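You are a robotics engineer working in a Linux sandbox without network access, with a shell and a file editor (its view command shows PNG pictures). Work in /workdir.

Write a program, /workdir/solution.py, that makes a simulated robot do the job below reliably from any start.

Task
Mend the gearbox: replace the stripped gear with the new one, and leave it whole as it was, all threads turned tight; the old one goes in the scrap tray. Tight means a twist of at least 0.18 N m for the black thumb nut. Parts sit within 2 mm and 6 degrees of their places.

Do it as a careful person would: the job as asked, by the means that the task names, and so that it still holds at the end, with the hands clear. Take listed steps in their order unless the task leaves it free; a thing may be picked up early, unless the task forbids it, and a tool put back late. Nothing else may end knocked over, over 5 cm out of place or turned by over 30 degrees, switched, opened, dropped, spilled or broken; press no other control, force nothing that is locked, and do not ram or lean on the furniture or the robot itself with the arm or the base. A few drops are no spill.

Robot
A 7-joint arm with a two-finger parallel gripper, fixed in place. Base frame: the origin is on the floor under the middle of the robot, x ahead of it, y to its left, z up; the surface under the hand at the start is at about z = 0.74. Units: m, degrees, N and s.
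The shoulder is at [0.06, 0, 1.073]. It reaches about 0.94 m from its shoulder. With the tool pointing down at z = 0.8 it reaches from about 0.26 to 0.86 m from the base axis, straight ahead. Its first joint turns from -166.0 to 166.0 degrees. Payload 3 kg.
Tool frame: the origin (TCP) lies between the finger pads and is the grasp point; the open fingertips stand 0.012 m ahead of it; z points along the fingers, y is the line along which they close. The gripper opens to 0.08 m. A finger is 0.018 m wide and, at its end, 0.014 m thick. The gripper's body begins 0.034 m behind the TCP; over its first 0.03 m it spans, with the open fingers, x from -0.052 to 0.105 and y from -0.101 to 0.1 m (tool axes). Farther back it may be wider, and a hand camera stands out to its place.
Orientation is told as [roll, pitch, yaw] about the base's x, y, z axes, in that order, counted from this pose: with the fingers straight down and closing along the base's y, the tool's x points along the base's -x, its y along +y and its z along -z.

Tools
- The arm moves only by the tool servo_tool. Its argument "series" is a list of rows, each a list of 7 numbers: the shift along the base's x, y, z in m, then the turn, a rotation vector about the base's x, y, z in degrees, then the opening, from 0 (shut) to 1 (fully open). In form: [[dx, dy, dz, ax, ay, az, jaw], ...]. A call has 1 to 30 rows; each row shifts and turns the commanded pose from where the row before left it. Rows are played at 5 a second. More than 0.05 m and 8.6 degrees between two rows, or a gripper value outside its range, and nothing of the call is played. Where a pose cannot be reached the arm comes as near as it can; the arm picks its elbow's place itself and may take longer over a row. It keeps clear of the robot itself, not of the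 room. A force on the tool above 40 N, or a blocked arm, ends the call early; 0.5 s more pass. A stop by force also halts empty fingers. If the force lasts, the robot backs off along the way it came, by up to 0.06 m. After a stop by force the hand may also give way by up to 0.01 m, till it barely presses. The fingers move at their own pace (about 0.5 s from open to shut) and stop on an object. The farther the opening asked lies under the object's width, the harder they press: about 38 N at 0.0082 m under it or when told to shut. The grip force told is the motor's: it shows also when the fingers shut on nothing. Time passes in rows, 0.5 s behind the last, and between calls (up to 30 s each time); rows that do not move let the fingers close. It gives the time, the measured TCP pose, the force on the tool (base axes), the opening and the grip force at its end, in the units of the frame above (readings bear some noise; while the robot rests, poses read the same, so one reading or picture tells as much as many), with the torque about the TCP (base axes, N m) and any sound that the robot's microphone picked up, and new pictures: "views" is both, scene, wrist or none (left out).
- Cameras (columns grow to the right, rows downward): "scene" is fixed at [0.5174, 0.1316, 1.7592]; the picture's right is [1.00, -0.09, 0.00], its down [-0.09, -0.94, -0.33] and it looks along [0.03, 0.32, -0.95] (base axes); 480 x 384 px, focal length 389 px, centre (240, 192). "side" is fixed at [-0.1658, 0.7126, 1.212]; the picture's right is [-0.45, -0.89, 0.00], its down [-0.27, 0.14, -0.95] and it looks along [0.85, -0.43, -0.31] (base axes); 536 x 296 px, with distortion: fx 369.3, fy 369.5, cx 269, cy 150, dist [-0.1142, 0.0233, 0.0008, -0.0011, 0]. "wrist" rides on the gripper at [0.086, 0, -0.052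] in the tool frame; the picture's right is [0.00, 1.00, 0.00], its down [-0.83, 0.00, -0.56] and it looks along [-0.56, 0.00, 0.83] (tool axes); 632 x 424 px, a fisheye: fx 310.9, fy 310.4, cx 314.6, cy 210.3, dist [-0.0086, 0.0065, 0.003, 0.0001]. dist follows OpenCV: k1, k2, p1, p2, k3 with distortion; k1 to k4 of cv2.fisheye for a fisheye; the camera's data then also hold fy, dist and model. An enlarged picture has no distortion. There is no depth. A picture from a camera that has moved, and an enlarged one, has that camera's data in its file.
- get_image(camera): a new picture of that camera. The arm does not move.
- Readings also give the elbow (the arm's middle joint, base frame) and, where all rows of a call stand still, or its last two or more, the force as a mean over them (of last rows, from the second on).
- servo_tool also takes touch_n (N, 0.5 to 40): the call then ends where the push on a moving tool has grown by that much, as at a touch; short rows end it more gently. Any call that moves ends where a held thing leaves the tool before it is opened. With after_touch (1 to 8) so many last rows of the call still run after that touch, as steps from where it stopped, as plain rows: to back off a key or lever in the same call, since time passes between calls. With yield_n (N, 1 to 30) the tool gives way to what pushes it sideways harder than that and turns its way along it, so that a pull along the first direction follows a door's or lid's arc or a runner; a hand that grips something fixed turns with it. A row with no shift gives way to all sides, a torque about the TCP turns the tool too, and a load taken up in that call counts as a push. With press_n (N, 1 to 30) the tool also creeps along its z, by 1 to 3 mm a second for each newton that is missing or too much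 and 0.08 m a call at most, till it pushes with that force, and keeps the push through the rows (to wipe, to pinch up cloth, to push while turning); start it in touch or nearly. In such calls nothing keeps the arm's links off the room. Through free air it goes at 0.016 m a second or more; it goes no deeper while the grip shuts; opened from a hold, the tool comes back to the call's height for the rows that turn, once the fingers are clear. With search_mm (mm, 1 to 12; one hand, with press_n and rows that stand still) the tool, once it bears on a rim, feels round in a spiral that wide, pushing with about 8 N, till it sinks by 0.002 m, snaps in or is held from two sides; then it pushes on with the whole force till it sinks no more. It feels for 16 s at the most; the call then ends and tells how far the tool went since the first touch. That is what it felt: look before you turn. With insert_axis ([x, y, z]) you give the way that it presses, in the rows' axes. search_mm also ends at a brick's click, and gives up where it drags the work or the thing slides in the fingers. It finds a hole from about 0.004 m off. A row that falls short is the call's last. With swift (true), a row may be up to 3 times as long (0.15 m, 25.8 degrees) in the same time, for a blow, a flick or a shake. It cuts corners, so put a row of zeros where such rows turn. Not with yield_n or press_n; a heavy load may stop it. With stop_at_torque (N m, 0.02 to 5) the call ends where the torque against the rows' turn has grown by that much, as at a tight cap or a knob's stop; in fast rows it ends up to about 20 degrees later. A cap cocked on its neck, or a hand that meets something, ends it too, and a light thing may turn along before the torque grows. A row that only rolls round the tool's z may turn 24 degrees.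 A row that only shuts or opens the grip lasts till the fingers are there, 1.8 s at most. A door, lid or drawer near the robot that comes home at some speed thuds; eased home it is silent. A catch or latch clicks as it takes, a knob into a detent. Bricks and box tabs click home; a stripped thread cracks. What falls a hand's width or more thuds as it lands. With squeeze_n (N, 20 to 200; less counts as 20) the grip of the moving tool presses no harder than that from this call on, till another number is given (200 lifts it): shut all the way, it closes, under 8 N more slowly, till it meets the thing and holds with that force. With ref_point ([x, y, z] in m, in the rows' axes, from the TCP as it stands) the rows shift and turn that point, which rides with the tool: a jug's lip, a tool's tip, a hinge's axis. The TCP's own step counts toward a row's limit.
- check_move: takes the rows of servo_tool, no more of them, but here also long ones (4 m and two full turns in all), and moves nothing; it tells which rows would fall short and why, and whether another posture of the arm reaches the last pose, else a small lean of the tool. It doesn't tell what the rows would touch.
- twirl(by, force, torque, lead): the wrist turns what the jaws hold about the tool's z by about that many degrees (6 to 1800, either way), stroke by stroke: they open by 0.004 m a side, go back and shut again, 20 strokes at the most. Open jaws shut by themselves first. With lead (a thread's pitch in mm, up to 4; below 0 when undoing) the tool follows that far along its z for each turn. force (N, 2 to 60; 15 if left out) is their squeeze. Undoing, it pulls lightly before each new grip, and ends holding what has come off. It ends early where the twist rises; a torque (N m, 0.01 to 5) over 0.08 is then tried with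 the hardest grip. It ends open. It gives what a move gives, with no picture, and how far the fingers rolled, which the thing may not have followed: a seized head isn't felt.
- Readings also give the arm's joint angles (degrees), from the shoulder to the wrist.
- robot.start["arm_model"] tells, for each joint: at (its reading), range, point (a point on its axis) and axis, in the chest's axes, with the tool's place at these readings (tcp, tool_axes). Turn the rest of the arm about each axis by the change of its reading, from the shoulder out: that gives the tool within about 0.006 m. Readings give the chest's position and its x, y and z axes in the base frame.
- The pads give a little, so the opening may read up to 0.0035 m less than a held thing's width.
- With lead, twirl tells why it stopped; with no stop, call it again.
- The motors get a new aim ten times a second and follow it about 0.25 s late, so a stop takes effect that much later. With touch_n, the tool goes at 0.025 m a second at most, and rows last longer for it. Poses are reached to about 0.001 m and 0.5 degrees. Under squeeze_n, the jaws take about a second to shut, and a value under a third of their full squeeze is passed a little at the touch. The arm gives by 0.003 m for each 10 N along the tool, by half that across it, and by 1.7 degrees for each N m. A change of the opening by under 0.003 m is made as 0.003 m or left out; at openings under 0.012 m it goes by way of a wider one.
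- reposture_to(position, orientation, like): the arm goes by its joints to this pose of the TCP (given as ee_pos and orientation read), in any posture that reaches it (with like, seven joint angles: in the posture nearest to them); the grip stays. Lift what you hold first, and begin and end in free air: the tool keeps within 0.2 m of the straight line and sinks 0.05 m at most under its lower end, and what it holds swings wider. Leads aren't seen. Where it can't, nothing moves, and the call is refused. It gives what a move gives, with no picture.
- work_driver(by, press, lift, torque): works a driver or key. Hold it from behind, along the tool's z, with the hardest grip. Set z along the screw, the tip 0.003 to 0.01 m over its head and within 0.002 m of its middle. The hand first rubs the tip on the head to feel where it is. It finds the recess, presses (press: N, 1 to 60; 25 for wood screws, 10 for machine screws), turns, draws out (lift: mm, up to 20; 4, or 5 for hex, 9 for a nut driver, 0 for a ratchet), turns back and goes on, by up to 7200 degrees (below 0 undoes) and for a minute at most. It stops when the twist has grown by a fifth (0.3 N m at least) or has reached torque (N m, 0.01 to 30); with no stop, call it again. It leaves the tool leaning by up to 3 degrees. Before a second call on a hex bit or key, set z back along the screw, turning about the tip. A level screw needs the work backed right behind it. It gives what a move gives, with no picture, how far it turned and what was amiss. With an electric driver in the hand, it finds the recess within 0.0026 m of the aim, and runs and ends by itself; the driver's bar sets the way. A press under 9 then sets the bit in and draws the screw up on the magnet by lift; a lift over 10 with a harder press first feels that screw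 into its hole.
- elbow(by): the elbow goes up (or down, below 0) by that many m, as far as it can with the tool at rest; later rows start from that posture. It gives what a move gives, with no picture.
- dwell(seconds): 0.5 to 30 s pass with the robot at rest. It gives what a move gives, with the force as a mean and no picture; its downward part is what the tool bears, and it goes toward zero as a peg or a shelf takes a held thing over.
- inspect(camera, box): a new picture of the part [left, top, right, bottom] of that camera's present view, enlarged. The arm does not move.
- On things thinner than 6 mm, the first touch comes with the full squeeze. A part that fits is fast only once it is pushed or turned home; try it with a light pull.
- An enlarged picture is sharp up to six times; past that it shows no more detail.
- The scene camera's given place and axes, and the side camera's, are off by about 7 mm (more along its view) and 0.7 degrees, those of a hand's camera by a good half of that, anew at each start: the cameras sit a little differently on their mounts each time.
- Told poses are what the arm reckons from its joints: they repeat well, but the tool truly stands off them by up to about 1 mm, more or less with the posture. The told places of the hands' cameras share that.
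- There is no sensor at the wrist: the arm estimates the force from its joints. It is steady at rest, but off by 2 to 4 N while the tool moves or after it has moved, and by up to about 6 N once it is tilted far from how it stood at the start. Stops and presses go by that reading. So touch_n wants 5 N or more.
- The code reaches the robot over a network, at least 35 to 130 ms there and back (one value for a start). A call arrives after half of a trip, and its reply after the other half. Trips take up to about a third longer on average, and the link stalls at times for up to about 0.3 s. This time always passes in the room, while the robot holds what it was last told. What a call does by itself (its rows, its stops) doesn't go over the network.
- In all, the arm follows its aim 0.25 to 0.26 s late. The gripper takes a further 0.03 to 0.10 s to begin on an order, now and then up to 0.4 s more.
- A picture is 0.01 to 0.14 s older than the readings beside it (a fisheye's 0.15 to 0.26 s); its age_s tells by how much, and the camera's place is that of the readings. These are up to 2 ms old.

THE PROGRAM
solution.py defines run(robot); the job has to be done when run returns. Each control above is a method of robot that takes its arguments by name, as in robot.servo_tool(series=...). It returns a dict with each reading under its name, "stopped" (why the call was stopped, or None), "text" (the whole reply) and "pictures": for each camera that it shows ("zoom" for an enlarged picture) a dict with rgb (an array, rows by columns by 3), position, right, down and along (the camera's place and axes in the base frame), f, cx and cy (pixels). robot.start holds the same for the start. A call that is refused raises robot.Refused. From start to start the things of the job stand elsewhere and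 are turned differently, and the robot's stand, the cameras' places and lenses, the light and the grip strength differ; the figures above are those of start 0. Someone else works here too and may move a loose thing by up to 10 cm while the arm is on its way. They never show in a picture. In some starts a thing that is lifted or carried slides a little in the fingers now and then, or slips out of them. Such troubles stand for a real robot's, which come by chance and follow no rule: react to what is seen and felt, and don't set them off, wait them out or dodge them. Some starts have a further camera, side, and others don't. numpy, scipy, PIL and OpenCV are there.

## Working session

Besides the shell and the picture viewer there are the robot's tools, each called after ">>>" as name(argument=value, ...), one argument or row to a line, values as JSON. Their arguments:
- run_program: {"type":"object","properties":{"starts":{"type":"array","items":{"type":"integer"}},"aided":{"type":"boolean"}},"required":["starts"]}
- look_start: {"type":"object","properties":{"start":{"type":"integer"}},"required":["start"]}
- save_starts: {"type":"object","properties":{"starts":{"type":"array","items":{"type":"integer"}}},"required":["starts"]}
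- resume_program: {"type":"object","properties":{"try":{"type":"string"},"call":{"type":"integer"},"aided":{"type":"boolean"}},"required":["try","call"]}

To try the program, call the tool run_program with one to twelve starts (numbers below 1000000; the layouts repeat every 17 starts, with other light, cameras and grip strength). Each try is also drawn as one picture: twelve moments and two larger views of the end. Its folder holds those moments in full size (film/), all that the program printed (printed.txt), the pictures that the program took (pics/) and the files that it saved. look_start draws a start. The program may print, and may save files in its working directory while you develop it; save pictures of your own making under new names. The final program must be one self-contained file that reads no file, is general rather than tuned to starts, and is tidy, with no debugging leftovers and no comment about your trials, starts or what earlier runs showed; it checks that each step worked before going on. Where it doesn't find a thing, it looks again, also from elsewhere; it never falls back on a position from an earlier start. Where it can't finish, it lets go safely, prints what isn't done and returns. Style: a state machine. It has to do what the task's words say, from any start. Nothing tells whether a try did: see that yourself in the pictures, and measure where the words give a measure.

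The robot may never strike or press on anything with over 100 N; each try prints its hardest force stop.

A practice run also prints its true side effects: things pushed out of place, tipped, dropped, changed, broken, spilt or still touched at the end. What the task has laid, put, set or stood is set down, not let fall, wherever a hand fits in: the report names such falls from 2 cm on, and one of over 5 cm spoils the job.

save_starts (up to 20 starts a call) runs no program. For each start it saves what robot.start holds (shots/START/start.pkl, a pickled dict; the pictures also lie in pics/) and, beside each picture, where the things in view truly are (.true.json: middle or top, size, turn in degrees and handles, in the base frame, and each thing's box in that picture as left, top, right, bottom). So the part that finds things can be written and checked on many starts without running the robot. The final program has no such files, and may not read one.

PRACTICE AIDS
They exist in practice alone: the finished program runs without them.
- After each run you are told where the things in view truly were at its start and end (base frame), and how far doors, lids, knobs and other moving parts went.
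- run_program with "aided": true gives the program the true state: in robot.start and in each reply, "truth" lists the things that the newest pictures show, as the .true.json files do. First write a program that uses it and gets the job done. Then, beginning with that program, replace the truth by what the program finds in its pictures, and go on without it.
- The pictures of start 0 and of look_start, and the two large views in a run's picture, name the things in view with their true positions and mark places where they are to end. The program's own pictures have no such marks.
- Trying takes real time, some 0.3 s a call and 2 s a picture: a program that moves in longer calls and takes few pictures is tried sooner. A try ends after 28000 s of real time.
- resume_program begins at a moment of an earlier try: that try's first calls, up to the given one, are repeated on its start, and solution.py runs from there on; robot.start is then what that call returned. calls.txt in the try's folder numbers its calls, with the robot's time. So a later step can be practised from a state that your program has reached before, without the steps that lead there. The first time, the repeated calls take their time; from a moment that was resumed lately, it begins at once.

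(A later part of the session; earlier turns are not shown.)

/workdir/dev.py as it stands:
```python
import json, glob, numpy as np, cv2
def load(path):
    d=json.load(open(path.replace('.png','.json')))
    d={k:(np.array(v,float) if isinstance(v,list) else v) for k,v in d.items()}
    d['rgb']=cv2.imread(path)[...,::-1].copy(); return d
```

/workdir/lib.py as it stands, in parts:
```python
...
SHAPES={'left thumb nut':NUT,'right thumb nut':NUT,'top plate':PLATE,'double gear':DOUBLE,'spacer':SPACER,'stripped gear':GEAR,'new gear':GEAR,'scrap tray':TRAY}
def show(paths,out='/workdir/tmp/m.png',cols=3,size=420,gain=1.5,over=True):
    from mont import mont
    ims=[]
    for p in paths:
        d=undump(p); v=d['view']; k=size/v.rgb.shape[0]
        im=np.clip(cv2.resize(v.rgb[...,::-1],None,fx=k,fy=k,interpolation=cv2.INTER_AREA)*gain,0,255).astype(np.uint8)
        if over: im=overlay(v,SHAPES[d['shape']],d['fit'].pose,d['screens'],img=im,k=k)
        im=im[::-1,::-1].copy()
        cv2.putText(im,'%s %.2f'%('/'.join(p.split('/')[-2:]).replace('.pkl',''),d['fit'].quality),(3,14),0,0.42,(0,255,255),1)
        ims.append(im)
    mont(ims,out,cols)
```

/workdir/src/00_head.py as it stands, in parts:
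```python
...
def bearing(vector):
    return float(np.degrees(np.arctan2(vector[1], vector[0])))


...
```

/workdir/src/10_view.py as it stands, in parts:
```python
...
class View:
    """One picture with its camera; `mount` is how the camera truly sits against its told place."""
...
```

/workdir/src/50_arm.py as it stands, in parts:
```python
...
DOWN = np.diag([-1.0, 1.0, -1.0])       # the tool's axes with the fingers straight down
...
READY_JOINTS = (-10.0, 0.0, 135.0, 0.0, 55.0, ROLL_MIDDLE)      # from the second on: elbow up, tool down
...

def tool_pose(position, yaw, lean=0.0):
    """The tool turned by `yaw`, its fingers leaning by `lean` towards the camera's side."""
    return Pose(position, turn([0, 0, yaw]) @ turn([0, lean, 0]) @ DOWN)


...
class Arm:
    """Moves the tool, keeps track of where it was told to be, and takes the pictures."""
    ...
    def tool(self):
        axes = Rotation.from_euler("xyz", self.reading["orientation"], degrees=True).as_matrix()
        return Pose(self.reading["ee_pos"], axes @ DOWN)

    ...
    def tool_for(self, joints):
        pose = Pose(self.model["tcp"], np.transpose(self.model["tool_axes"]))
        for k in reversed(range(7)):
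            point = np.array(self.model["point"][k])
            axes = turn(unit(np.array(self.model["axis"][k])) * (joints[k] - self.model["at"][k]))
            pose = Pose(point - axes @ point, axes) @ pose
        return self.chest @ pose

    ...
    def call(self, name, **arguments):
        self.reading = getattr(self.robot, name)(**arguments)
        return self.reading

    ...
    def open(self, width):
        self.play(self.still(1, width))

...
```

View /workdir/runs/019_start174/film.png

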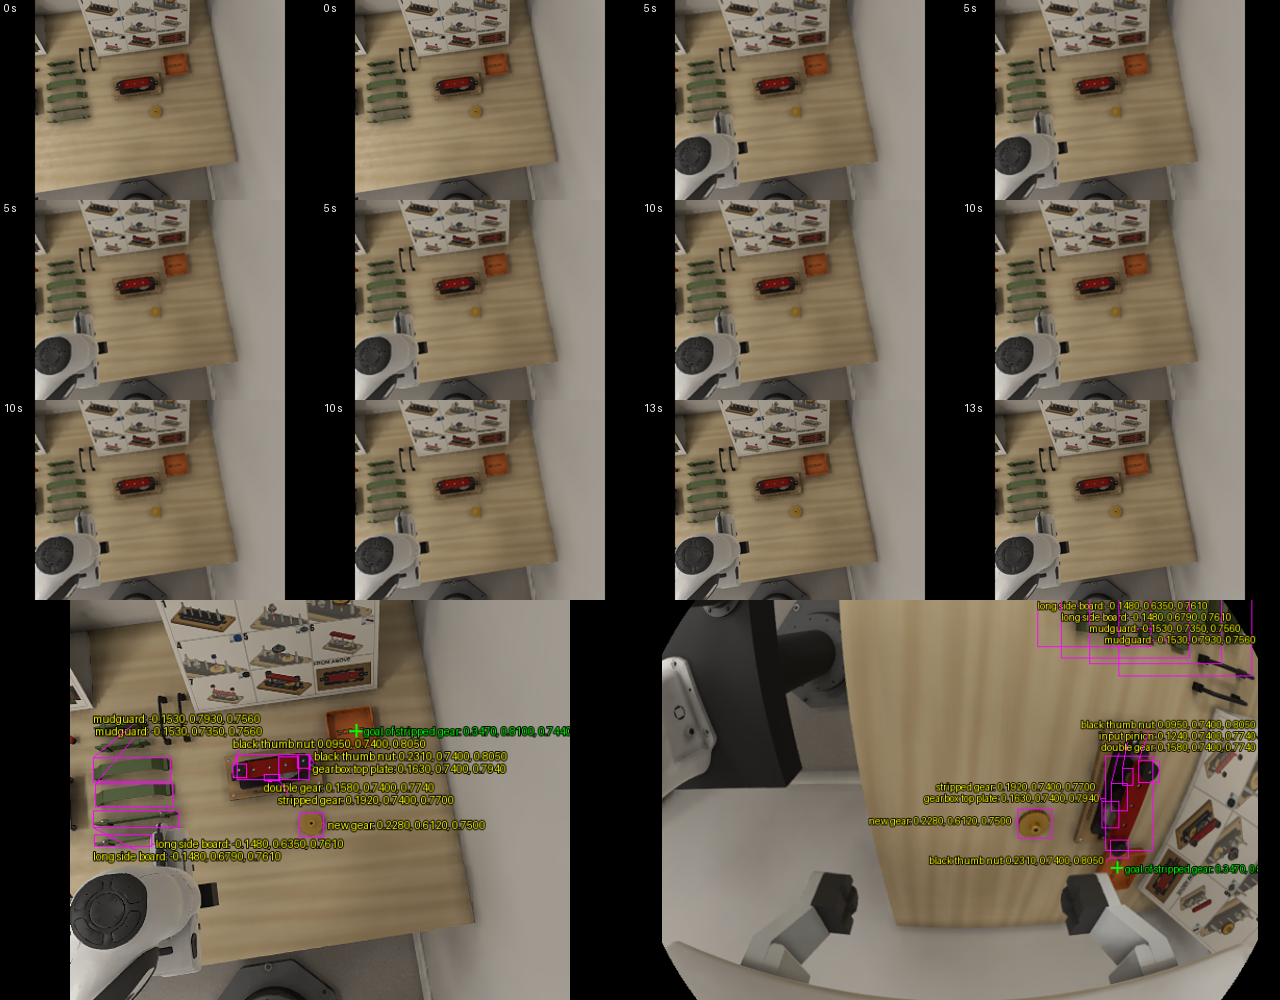

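```bash
cd /workdir && python3 - <<'E'
import cv2,json,numpy as np,os
ims=[]
for s in [174,177,206,11,3,14]:
    p=f'shots/{s}/pics/000_side.png'
    if os.path.exists(p):
        im=cv2.imread(p); j=json.load(open(p.replace('.png','.json'))); print(s,j['position'],j['along'], json.load(open(f'shots/{s}/pics/000_scene.json'))['position'])
        im=cv2.resize(im,(536,int(im.shape[0]*536/im.shape[1]))); c=np.zeros((400,536,3),np.uint8); c[:min(400,im.shape[0])]=im[:400]; cv2.putText(c,str(s),(5,20),0,0.7,(0,255,0),2); ims.append(c)
while len(ims)%2: ims.append(ims[0]*0)
cv2.imwrite('tmp/m.png',np.vstack([np.hstack(ims[i:i+2]) for i in range(0,len(ims),2)]))
E
grep -n "repos\|elbow" runs/013_start11/log.txt | head -5 | cut -c1-300; head -20 runs/013_start11/log.txt | cut -c1-260; cat runs/019_start174/calls.txt | head
```

```text
174 [-0.6948, 0.4391, 1.1082] [0.9629, 0.2042, -0.1763] [0.2218, 0.4927, 1.7659]
177 [-0.4401, -0.0168, 1.2014] [0.6646, 0.6737, -0.3234] [0.0404, 0.2698, 2.063]
206 [-0.5905, 0.0625, 1.0947] [0.7985, 0.5767, -0.1728] [0.1305, 0.3832, 1.7587]
11 [-0.7095, 0.3687, 1.1485] [0.9254, 0.302, -0.2288] [-0.0151, 0.5556, 1.7677]
3 [-0.5215, 0.0425, 1.0819] [0.6955, 0.6932, -0.1891] [-0.4899, 0.9682, 1.4628]
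14 [-0.5499, 0.3576, 1.2042] [0.8605, 0.4197, -0.2887] [0.1202, 0.4251, 1.7225]
4:REFUSED reposture_to {'position': [0.06261235992642707, 0.5209562004326411, 1.01], 'orientation': [0.0, 0.0, 139.7236878947815], 'like': [89.72368789478149, 0.0, 0.0, 120.0, 0.0, 60.0, -50.0]} it found no way there; nothing moved
1 inspect {'camera': 'scene', 'box': [138, 178, 264, 304]}
   # coarse [0.0637 0.741  0.787 ] 0.586 0.679
2 servo {'n': 1} 1.7 [-0.186, 0.366, 1.0519] [-0.1, 0.0, -0.1] F [0.0, 0.02, -0.02] Mz 0.0 w 0.08 0.0 j 54 62 94 e1.34 
REFUSED reposture_to {'position': [0.06261235992642707, 0.5209562004326411, 1.01], 'orientation': [0.0, 0.0, 139.7236878947815], 'like': [89.72368789478149, 0.0, 0.0, 120.0, 0.0, 60.0, -50.0]} it found no way there; nothing moved
1 0.1 s check_move
2 2.8 s servo_tool
3 3.6 s elbow
4 5.2 s servo_tool
5 6.2 s elbow
6 7.0 s servo_tool
7 7.9 s elbow
8 8.7 s servo_tool
9 9.5 s elbow
10 10.3 s servo_tool
```

View /workdir/tmp/m.png

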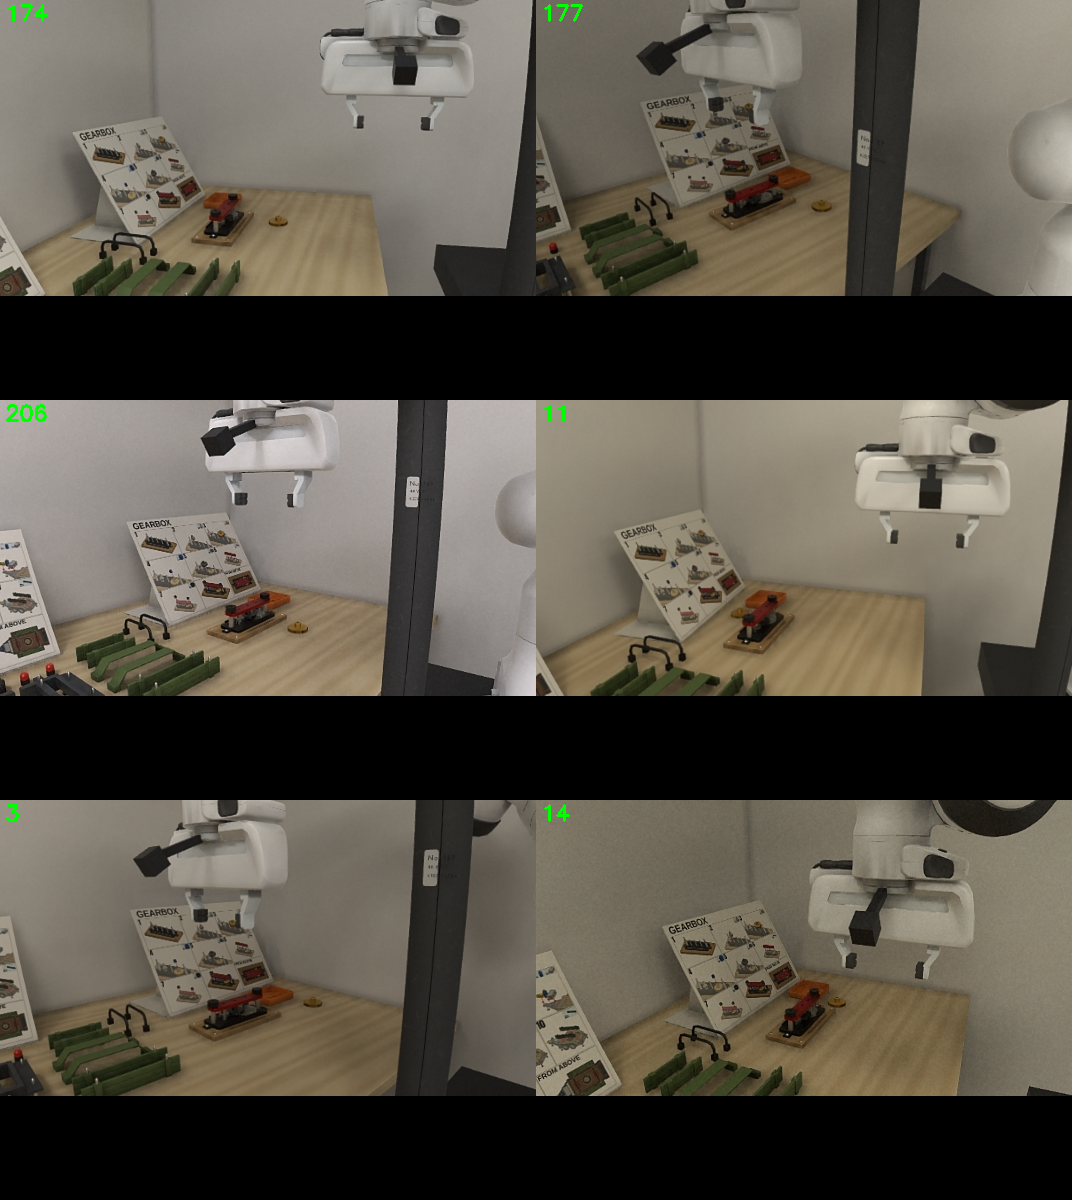

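```bash
cd /workdir && ls -d runs/*_start11 runs/*_start174 runs/*_start177 runs/*_start206; cat > tmp/t30.py <<'E'
exec(open('lib.py').read())
import pickle
for s,us in [(177,[(318,150),(368,150)]),(206,[(390,150),(437,150)]),(3,[(410-0,150),(466,150)]),(174,[(515,150)]),(11,[(508,150)])]:
    st=pickle.load(open(f'shots/{s}/start.pkl','rb'))
    p=st['pictures']['side']; v=View(p)
    im=p['rgb']; row=im[im.shape[0]//2].mean(1); dark=np.flatnonzero(row<65); dark=dark[dark>300]
    K=np.array([[p['f'],0,p['cx']],[0,p.get('fy',p['f']),p['cy']],[0,0,1]]); d=np.array(p.get('dist',[0]*5),float)
    out=[]
    for u in (dark.min(),dark.max()):
        n=cv2.undistortPoints(np.array([[[float(u),im.shape[0]/2]]]),K,d)[0,0] if p.get('model')!='fisheye' else cv2.fisheye.undistortPoints(np.array([[[float(u),im.shape[0]/2]]]),K,d[:4])[0,0]
        r=np.array(p['along'])+n[0]*np.array(p['right'])+n[1]*np.array(p['down']); out.append(round(bearing(r),1))
    print(s,im.shape,p.get('model'),np.round(p['position'],3),dark.min(),dark.max(),out)
    arm=Arm(type('R',(),dict(start=st))); print('   points',[np.round(arm.chest(q),2).tolist() for q in st['arm_model']['point'][2:]])
E
python3 tmp/t30.py
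```

```text
runs/013_start11
runs/016_start174
runs/016_start177
runs/018_start174
runs/019_start174
runs/019_start177
runs/019_start206
177 (296, 536, 3) radial [-0.44  -0.017  1.201] 316 371 [37.7, 29.0]
   points [[-0.07, -0.18, 1.3], [-0.11, -0.11, 1.33], [-0.19, 0.27, 1.31], [-0.19, 0.27, 1.31], [-0.19, 0.36, 1.2]]
206 (296, 536, 3) radial [-0.59   0.062  1.095] 392 438 [16.9, 10.4]
   points [[-0.07, -0.17, 1.3], [-0.11, -0.11, 1.33], [-0.18, 0.28, 1.29], [-0.18, 0.28, 1.29], [-0.18, 0.37, 1.18]]
3 (296, 536, 3) radial [-0.522  0.042  1.082] 408 463 [23.6, 16.0]
   points [[0.26, 0.17, 1.25], [0.2, 0.22, 1.27], [-0.15, 0.39, 1.24], [-0.15, 0.39, 1.24], [-0.24, 0.42, 1.14]]
174 (296, 536, 3) radial [-0.695  0.439  1.108] 520 535 [-24.2, -25.9]
   points [[-0.06, -0.16, 1.32], [-0.1, -0.09, 1.34], [-0.16, 0.29, 1.27], [-0.16, 0.29, 1.27], [-0.17, 0.37, 1.16]]
11 (296, 536, 3) radial [-0.71   0.369  1.148] 516 535 [-17.9, -20.1]
   points [[-0.06, -0.16, 1.32], [-0.1, -0.1, 1.34], [-0.18, 0.28, 1.26], [-0.18, 0.28, 1.26], [-0.19, 0.37, 1.15]]
```

```bash
cd /workdir && python3 - <<'E'
import cv2,json,numpy as np,os
ims=[]
for s in [174,177,206,11,3,14]:
    im=cv2.imread(f'shots/{s}/pics/000_wrist.png'); im=cv2.resize(im,(536,int(im.shape[0]*536/im.shape[1]))); c=np.zeros((380,536,3),np.uint8); c[:min(380,im.shape[0])]=im[:380]; cv2.putText(c,str(s),(5,20),0,0.7,(0,255,0),2); ims.append(c)
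cv2.imwrite('tmp/m2.png',np.vstack([np.hstack(ims[i:i+2]) for i in range(0,len(ims),2)]))
E
```

```text
(no output)
```

View /workdir/tmp/m2.png

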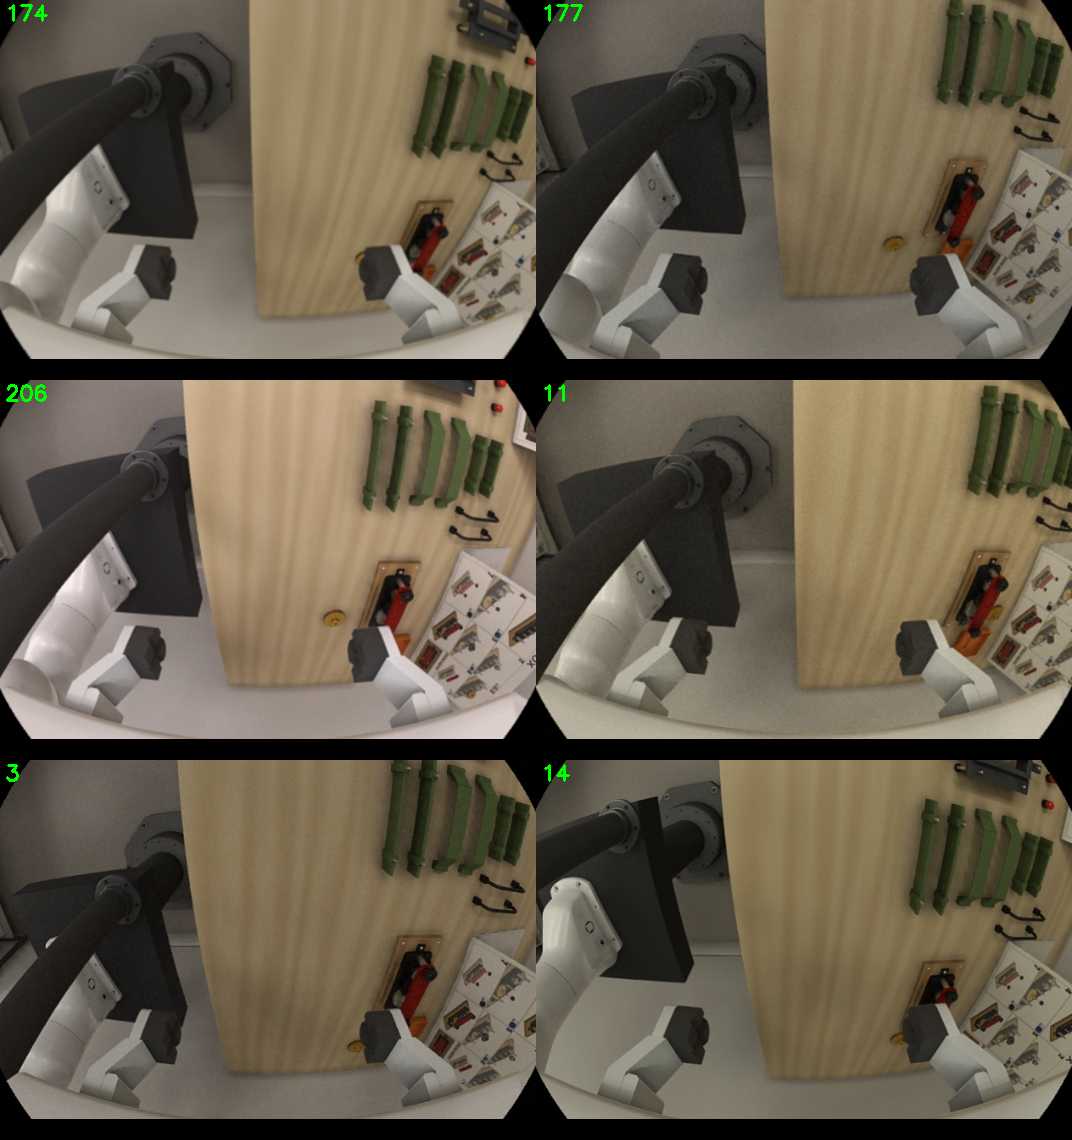

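```bash
cd /workdir && cat src/00_head.py src/10_view.py src/20_shapes.py src/30_fit.py src/40_bench.py src/50_arm.py > solution.py && cat >> solution.py <<'E'
def note(*a): pass
def run(robot):
    arm=Arm(robot)
    def st(tag): print(tag, arm.reading['clock'], np.round(arm.tool.origin,2), np.round(arm.tool.axes[:,2],2), np.round(arm.reading['joint angles']).astype(int), np.round(arm.reading['elbow'],2), arm.reading['stopped'] if 'stopped' in arm.reading else '')
    def rep(j):
        j=np.array(j,float); p=arm.tool_for(j)
        try:
            arm.call('reposture_to',position=p.origin.tolist(),orientation=Rotation.from_matrix(p.axes@DOWN).as_euler('xyz',degrees=True).tolist(),like=j.tolist()); arm.aim=arm.tool; st('  ok'); return True
        except robot.Refused as e: print('  refused', j.round(), p.origin.round(2), e); return False
    st('start')
    j=np.array(arm.reading['joint angles'])
    a=j.copy(); a[3]=85; a[5]=40
    rep(a)
    a[3]=35; a[5]=0; a[1]=-20
    rep(a)
    robot.get_image(camera='wrist'); robot.get_image(camera='scene')
    if rep([85,*READY_JOINTS]): return
    rep([85,-15,0,35,0,0,-50])
    if rep([85,*READY_JOINTS]): return
    rep([85,-15,0,85,0,30,-50])
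    if rep([85,*READY_JOINTS]): return
E
```

```text
(no output)
```

>>> run_program(
  starts=[174,177,206],
)

```text
start 174: the program ran to its end; ended at 10 s after 5 calls; force stops 0; side effects: none; picture: runs/020_start174/film.png
truly, at the start (base frame, m): new gear middle [0.228, 0.612, 0.75], turned 149.0 degrees; double gear middle [0.158, 0.74, 0.774], turned 0.0 degrees; input pinion middle [0.124, 0.74, 0.774], turned 0.0 degrees; gearbox top plate middle [0.163, 0.74, 0.794], turned 0.0 degrees; black thumb nut middle [0.095, 0.74, 0.805], turned 0.0 degrees; black thumb nut middle [0.231, 0.74, 0.805], turned 0.0 degrees; stripped gear middle [0.192, 0.74, 0.77], turned 0.0 degrees; scrap tray top [0.347, 0.81, 0.744], turned 0.0 degrees; long side board middle [-0.148, 0.635, 0.761], turned 0.0 degrees; long side board middle [-0.148, 0.679, 0.761], turned 0.0 degrees
truly, at the end (base frame, m): new gear middle [0.228, 0.612, 0.75], turned 149.0 degrees; double gear middle [0.158, 0.74, 0.774], turned 0.0 degrees; input pinion middle [0.124, 0.74, 0.774], turned 0.0 degrees; gearbox top plate middle [0.163, 0.74, 0.794], turned 0.0 degrees; black thumb nut middle [0.095, 0.74, 0.805], turned 0.0 degrees; black thumb nut middle [0.231, 0.74, 0.805], turned 0.0 degrees; stripped gear middle [0.192, 0.74, 0.77], turned 0.0 degrees; scrap tray top [0.347, 0.81, 0.744], turned 0.0 degrees; long side board middle [-0.148, 0.635, 0.761], turned 0.0 degrees; long side board middle [-0.148, 0.679, 0.761], turned 0.0 degrees
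start 0.0 [-0.17  0.37  1.06] [ 0.  0. -1.] [ 53 -40  60 137  37  70  92] [-0.1  -0.09  1.34] None
  ok 2.2 [-0.44  0.34  1.57] [-0.51  0.81 -0.31] [ 52 -41  60  85  38  41  92] [-0.1  -0.09  1.34] None
  ok 4.4 [-0.2   0.04  1.97] [-0.41  0.29  0.87] [ 51 -20  60  34  40   1  91] [-0.04 -0.01  1.38] None
  ok 9.6 [0.1  0.47 1.04] [ 0.  0. -1.] [ 82 -10   3 135   1  55 -51] [0.06 0.03 1.4 ] None

start 177: the program ran to its end; ended at 10 s after 5 calls; force stops 0; side effects: none; picture: runs/020_start177/film.png
truly, at the start (base frame, m): new gear middle [0.194, 0.573, 0.75], turned -95.0 degrees; double gear middle [0.058, 0.69, 0.774], turned 0.0 degrees; input pinion middle [0.024, 0.69, 0.774], turned 0.0 degrees; gearbox top plate middle [0.063, 0.69, 0.794], turned 0.0 degrees; black thumb nut middle [-0.005, 0.69, 0.805], turned 0.0 degrees; black thumb nut middle [0.131, 0.69, 0.805], turned 0.0 degrees; stripped gear middle [0.092, 0.69, 0.77], turned 0.0 degrees; scrap tray top [0.247, 0.76, 0.744], turned 0.0 degrees; long side board middle [-0.248, 0.585, 0.761], turned 0.0 degrees; long side board middle [-0.248, 0.629, 0.761], turned 0.0 degrees
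truly, at the end (base frame, m): new gear middle [0.194, 0.573, 0.75], turned -95.0 degrees; double gear middle [0.058, 0.69, 0.774], turned 0.0 degrees; input pinion middle [0.024, 0.69, 0.774], turned 0.0 degrees; gearbox top plate middle [0.063, 0.69, 0.794], turned 0.0 degrees; black thumb nut middle [-0.005, 0.69, 0.805], turned 0.0 degrees; black thumb nut middle [0.131, 0.69, 0.805], turned 0.0 degrees; stripped gear middle [0.092, 0.69, 0.77], turned 0.0 degrees; scrap tray top [0.247, 0.76, 0.744], turned 0.0 degrees; scrap tray middle [0.247, 0.76, 0.751], turned 0.0 degrees
start 0.0 [-0.19  0.36  1.1 ] [ 0. -0. -1.] [ 54 -43  59 132  37  77  94] [-0.11 -0.11  1.33] None
  ok 2.1 [-0.45  0.32  1.58] [-0.51  0.82 -0.27] [ 54 -44  59  85  38  40  94] [-0.11 -0.11  1.33] None
  ok 4.4 [-0.19  0.04  1.97] [-0.4   0.29  0.87] [ 53 -21  58  35  40   0  93] [-0.04 -0.02  1.38] None
  ok 9.7 [0.1  0.47 1.04] [ 0.  0. -1.] [ 80 -10   4 135   1  55 -51] [0.06 0.03 1.4 ] None

start 206: the program ran to its end; ended at 10 s after 5 calls; force stops 0; side effects: none; picture: runs/020_start206/film.png
truly, at the start (base frame, m): new gear middle [0.165, 0.524, 0.75], turned 72.0 degrees; double gear middle [0.108, 0.64, 0.774], turned 0.0 degrees; input pinion middle [0.074, 0.64, 0.774], turned 0.0 degrees; gearbox top plate middle [0.113, 0.64, 0.794], turned 0.0 degrees; black thumb nut middle [0.045, 0.64, 0.805], turned 0.0 degrees; black thumb nut middle [0.181, 0.64, 0.805], turned 0.0 degrees; stripped gear middle [0.142, 0.64, 0.77], turned 0.0 degrees; scrap tray top [0.298, 0.71, 0.744], turned 0.0 degrees; long side board middle [-0.198, 0.535, 0.761], turned 0.0 degrees; long side board middle [-0.198, 0.579, 0.761], turned 0.0 degrees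; mudguard middle [-0.203, 0.635, 0.756], turned 0.0 degrees
truly, at the end (base frame, m): new gear middle [0.165, 0.524, 0.75], turned 72.0 degrees; double gear middle [0.108, 0.64, 0.774], turned 0.0 degrees; input pinion middle [0.074, 0.64, 0.774], turned 0.0 degrees; gearbox top plate middle [0.113, 0.64, 0.794], turned 0.0 degrees; black thumb nut middle [0.045, 0.64, 0.805], turned 0.0 degrees; black thumb nut middle [0.181, 0.64, 0.805], turned 0.0 degrees; stripped gear middle [0.142, 0.64, 0.77], turned 0.0 degrees; scrap tray top [0.298, 0.71, 0.744], turned 0.0 degrees; long side board middle [-0.198, 0.535, 0.761], turned 0.0 degrees; scrap tray middle [0.298, 0.71, 0.751], turned 0.0 degrees; long side board middle [-0.198, 0.579, 0.761], turned 0.0 degrees; mudguard middle [-0.203, 0.635, 0.756], turned 0.0 degrees
start 0.0 [-0.18  0.37  1.08] [ 0. -0. -1.] [ 53 -43  60 134  38  74  93] [-0.11 -0.1   1.33] None
  ok 2.2 [-0.46  0.32  1.57] [-0.51  0.81 -0.28] [ 53 -43  60  85  38  40  93] [-0.11 -0.1   1.33] None
  ok 4.4 [-0.2   0.04  1.97] [-0.4   0.29  0.87] [ 51 -20  60  34  40   0  93] [-0.04 -0.01  1.38] None
  ok 9.7 [0.1  0.47 1.04] [ 0.  0. -1.] [ 80 -10   4 135   1  55 -51] [0.06 0.03 1.4 ] None
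```

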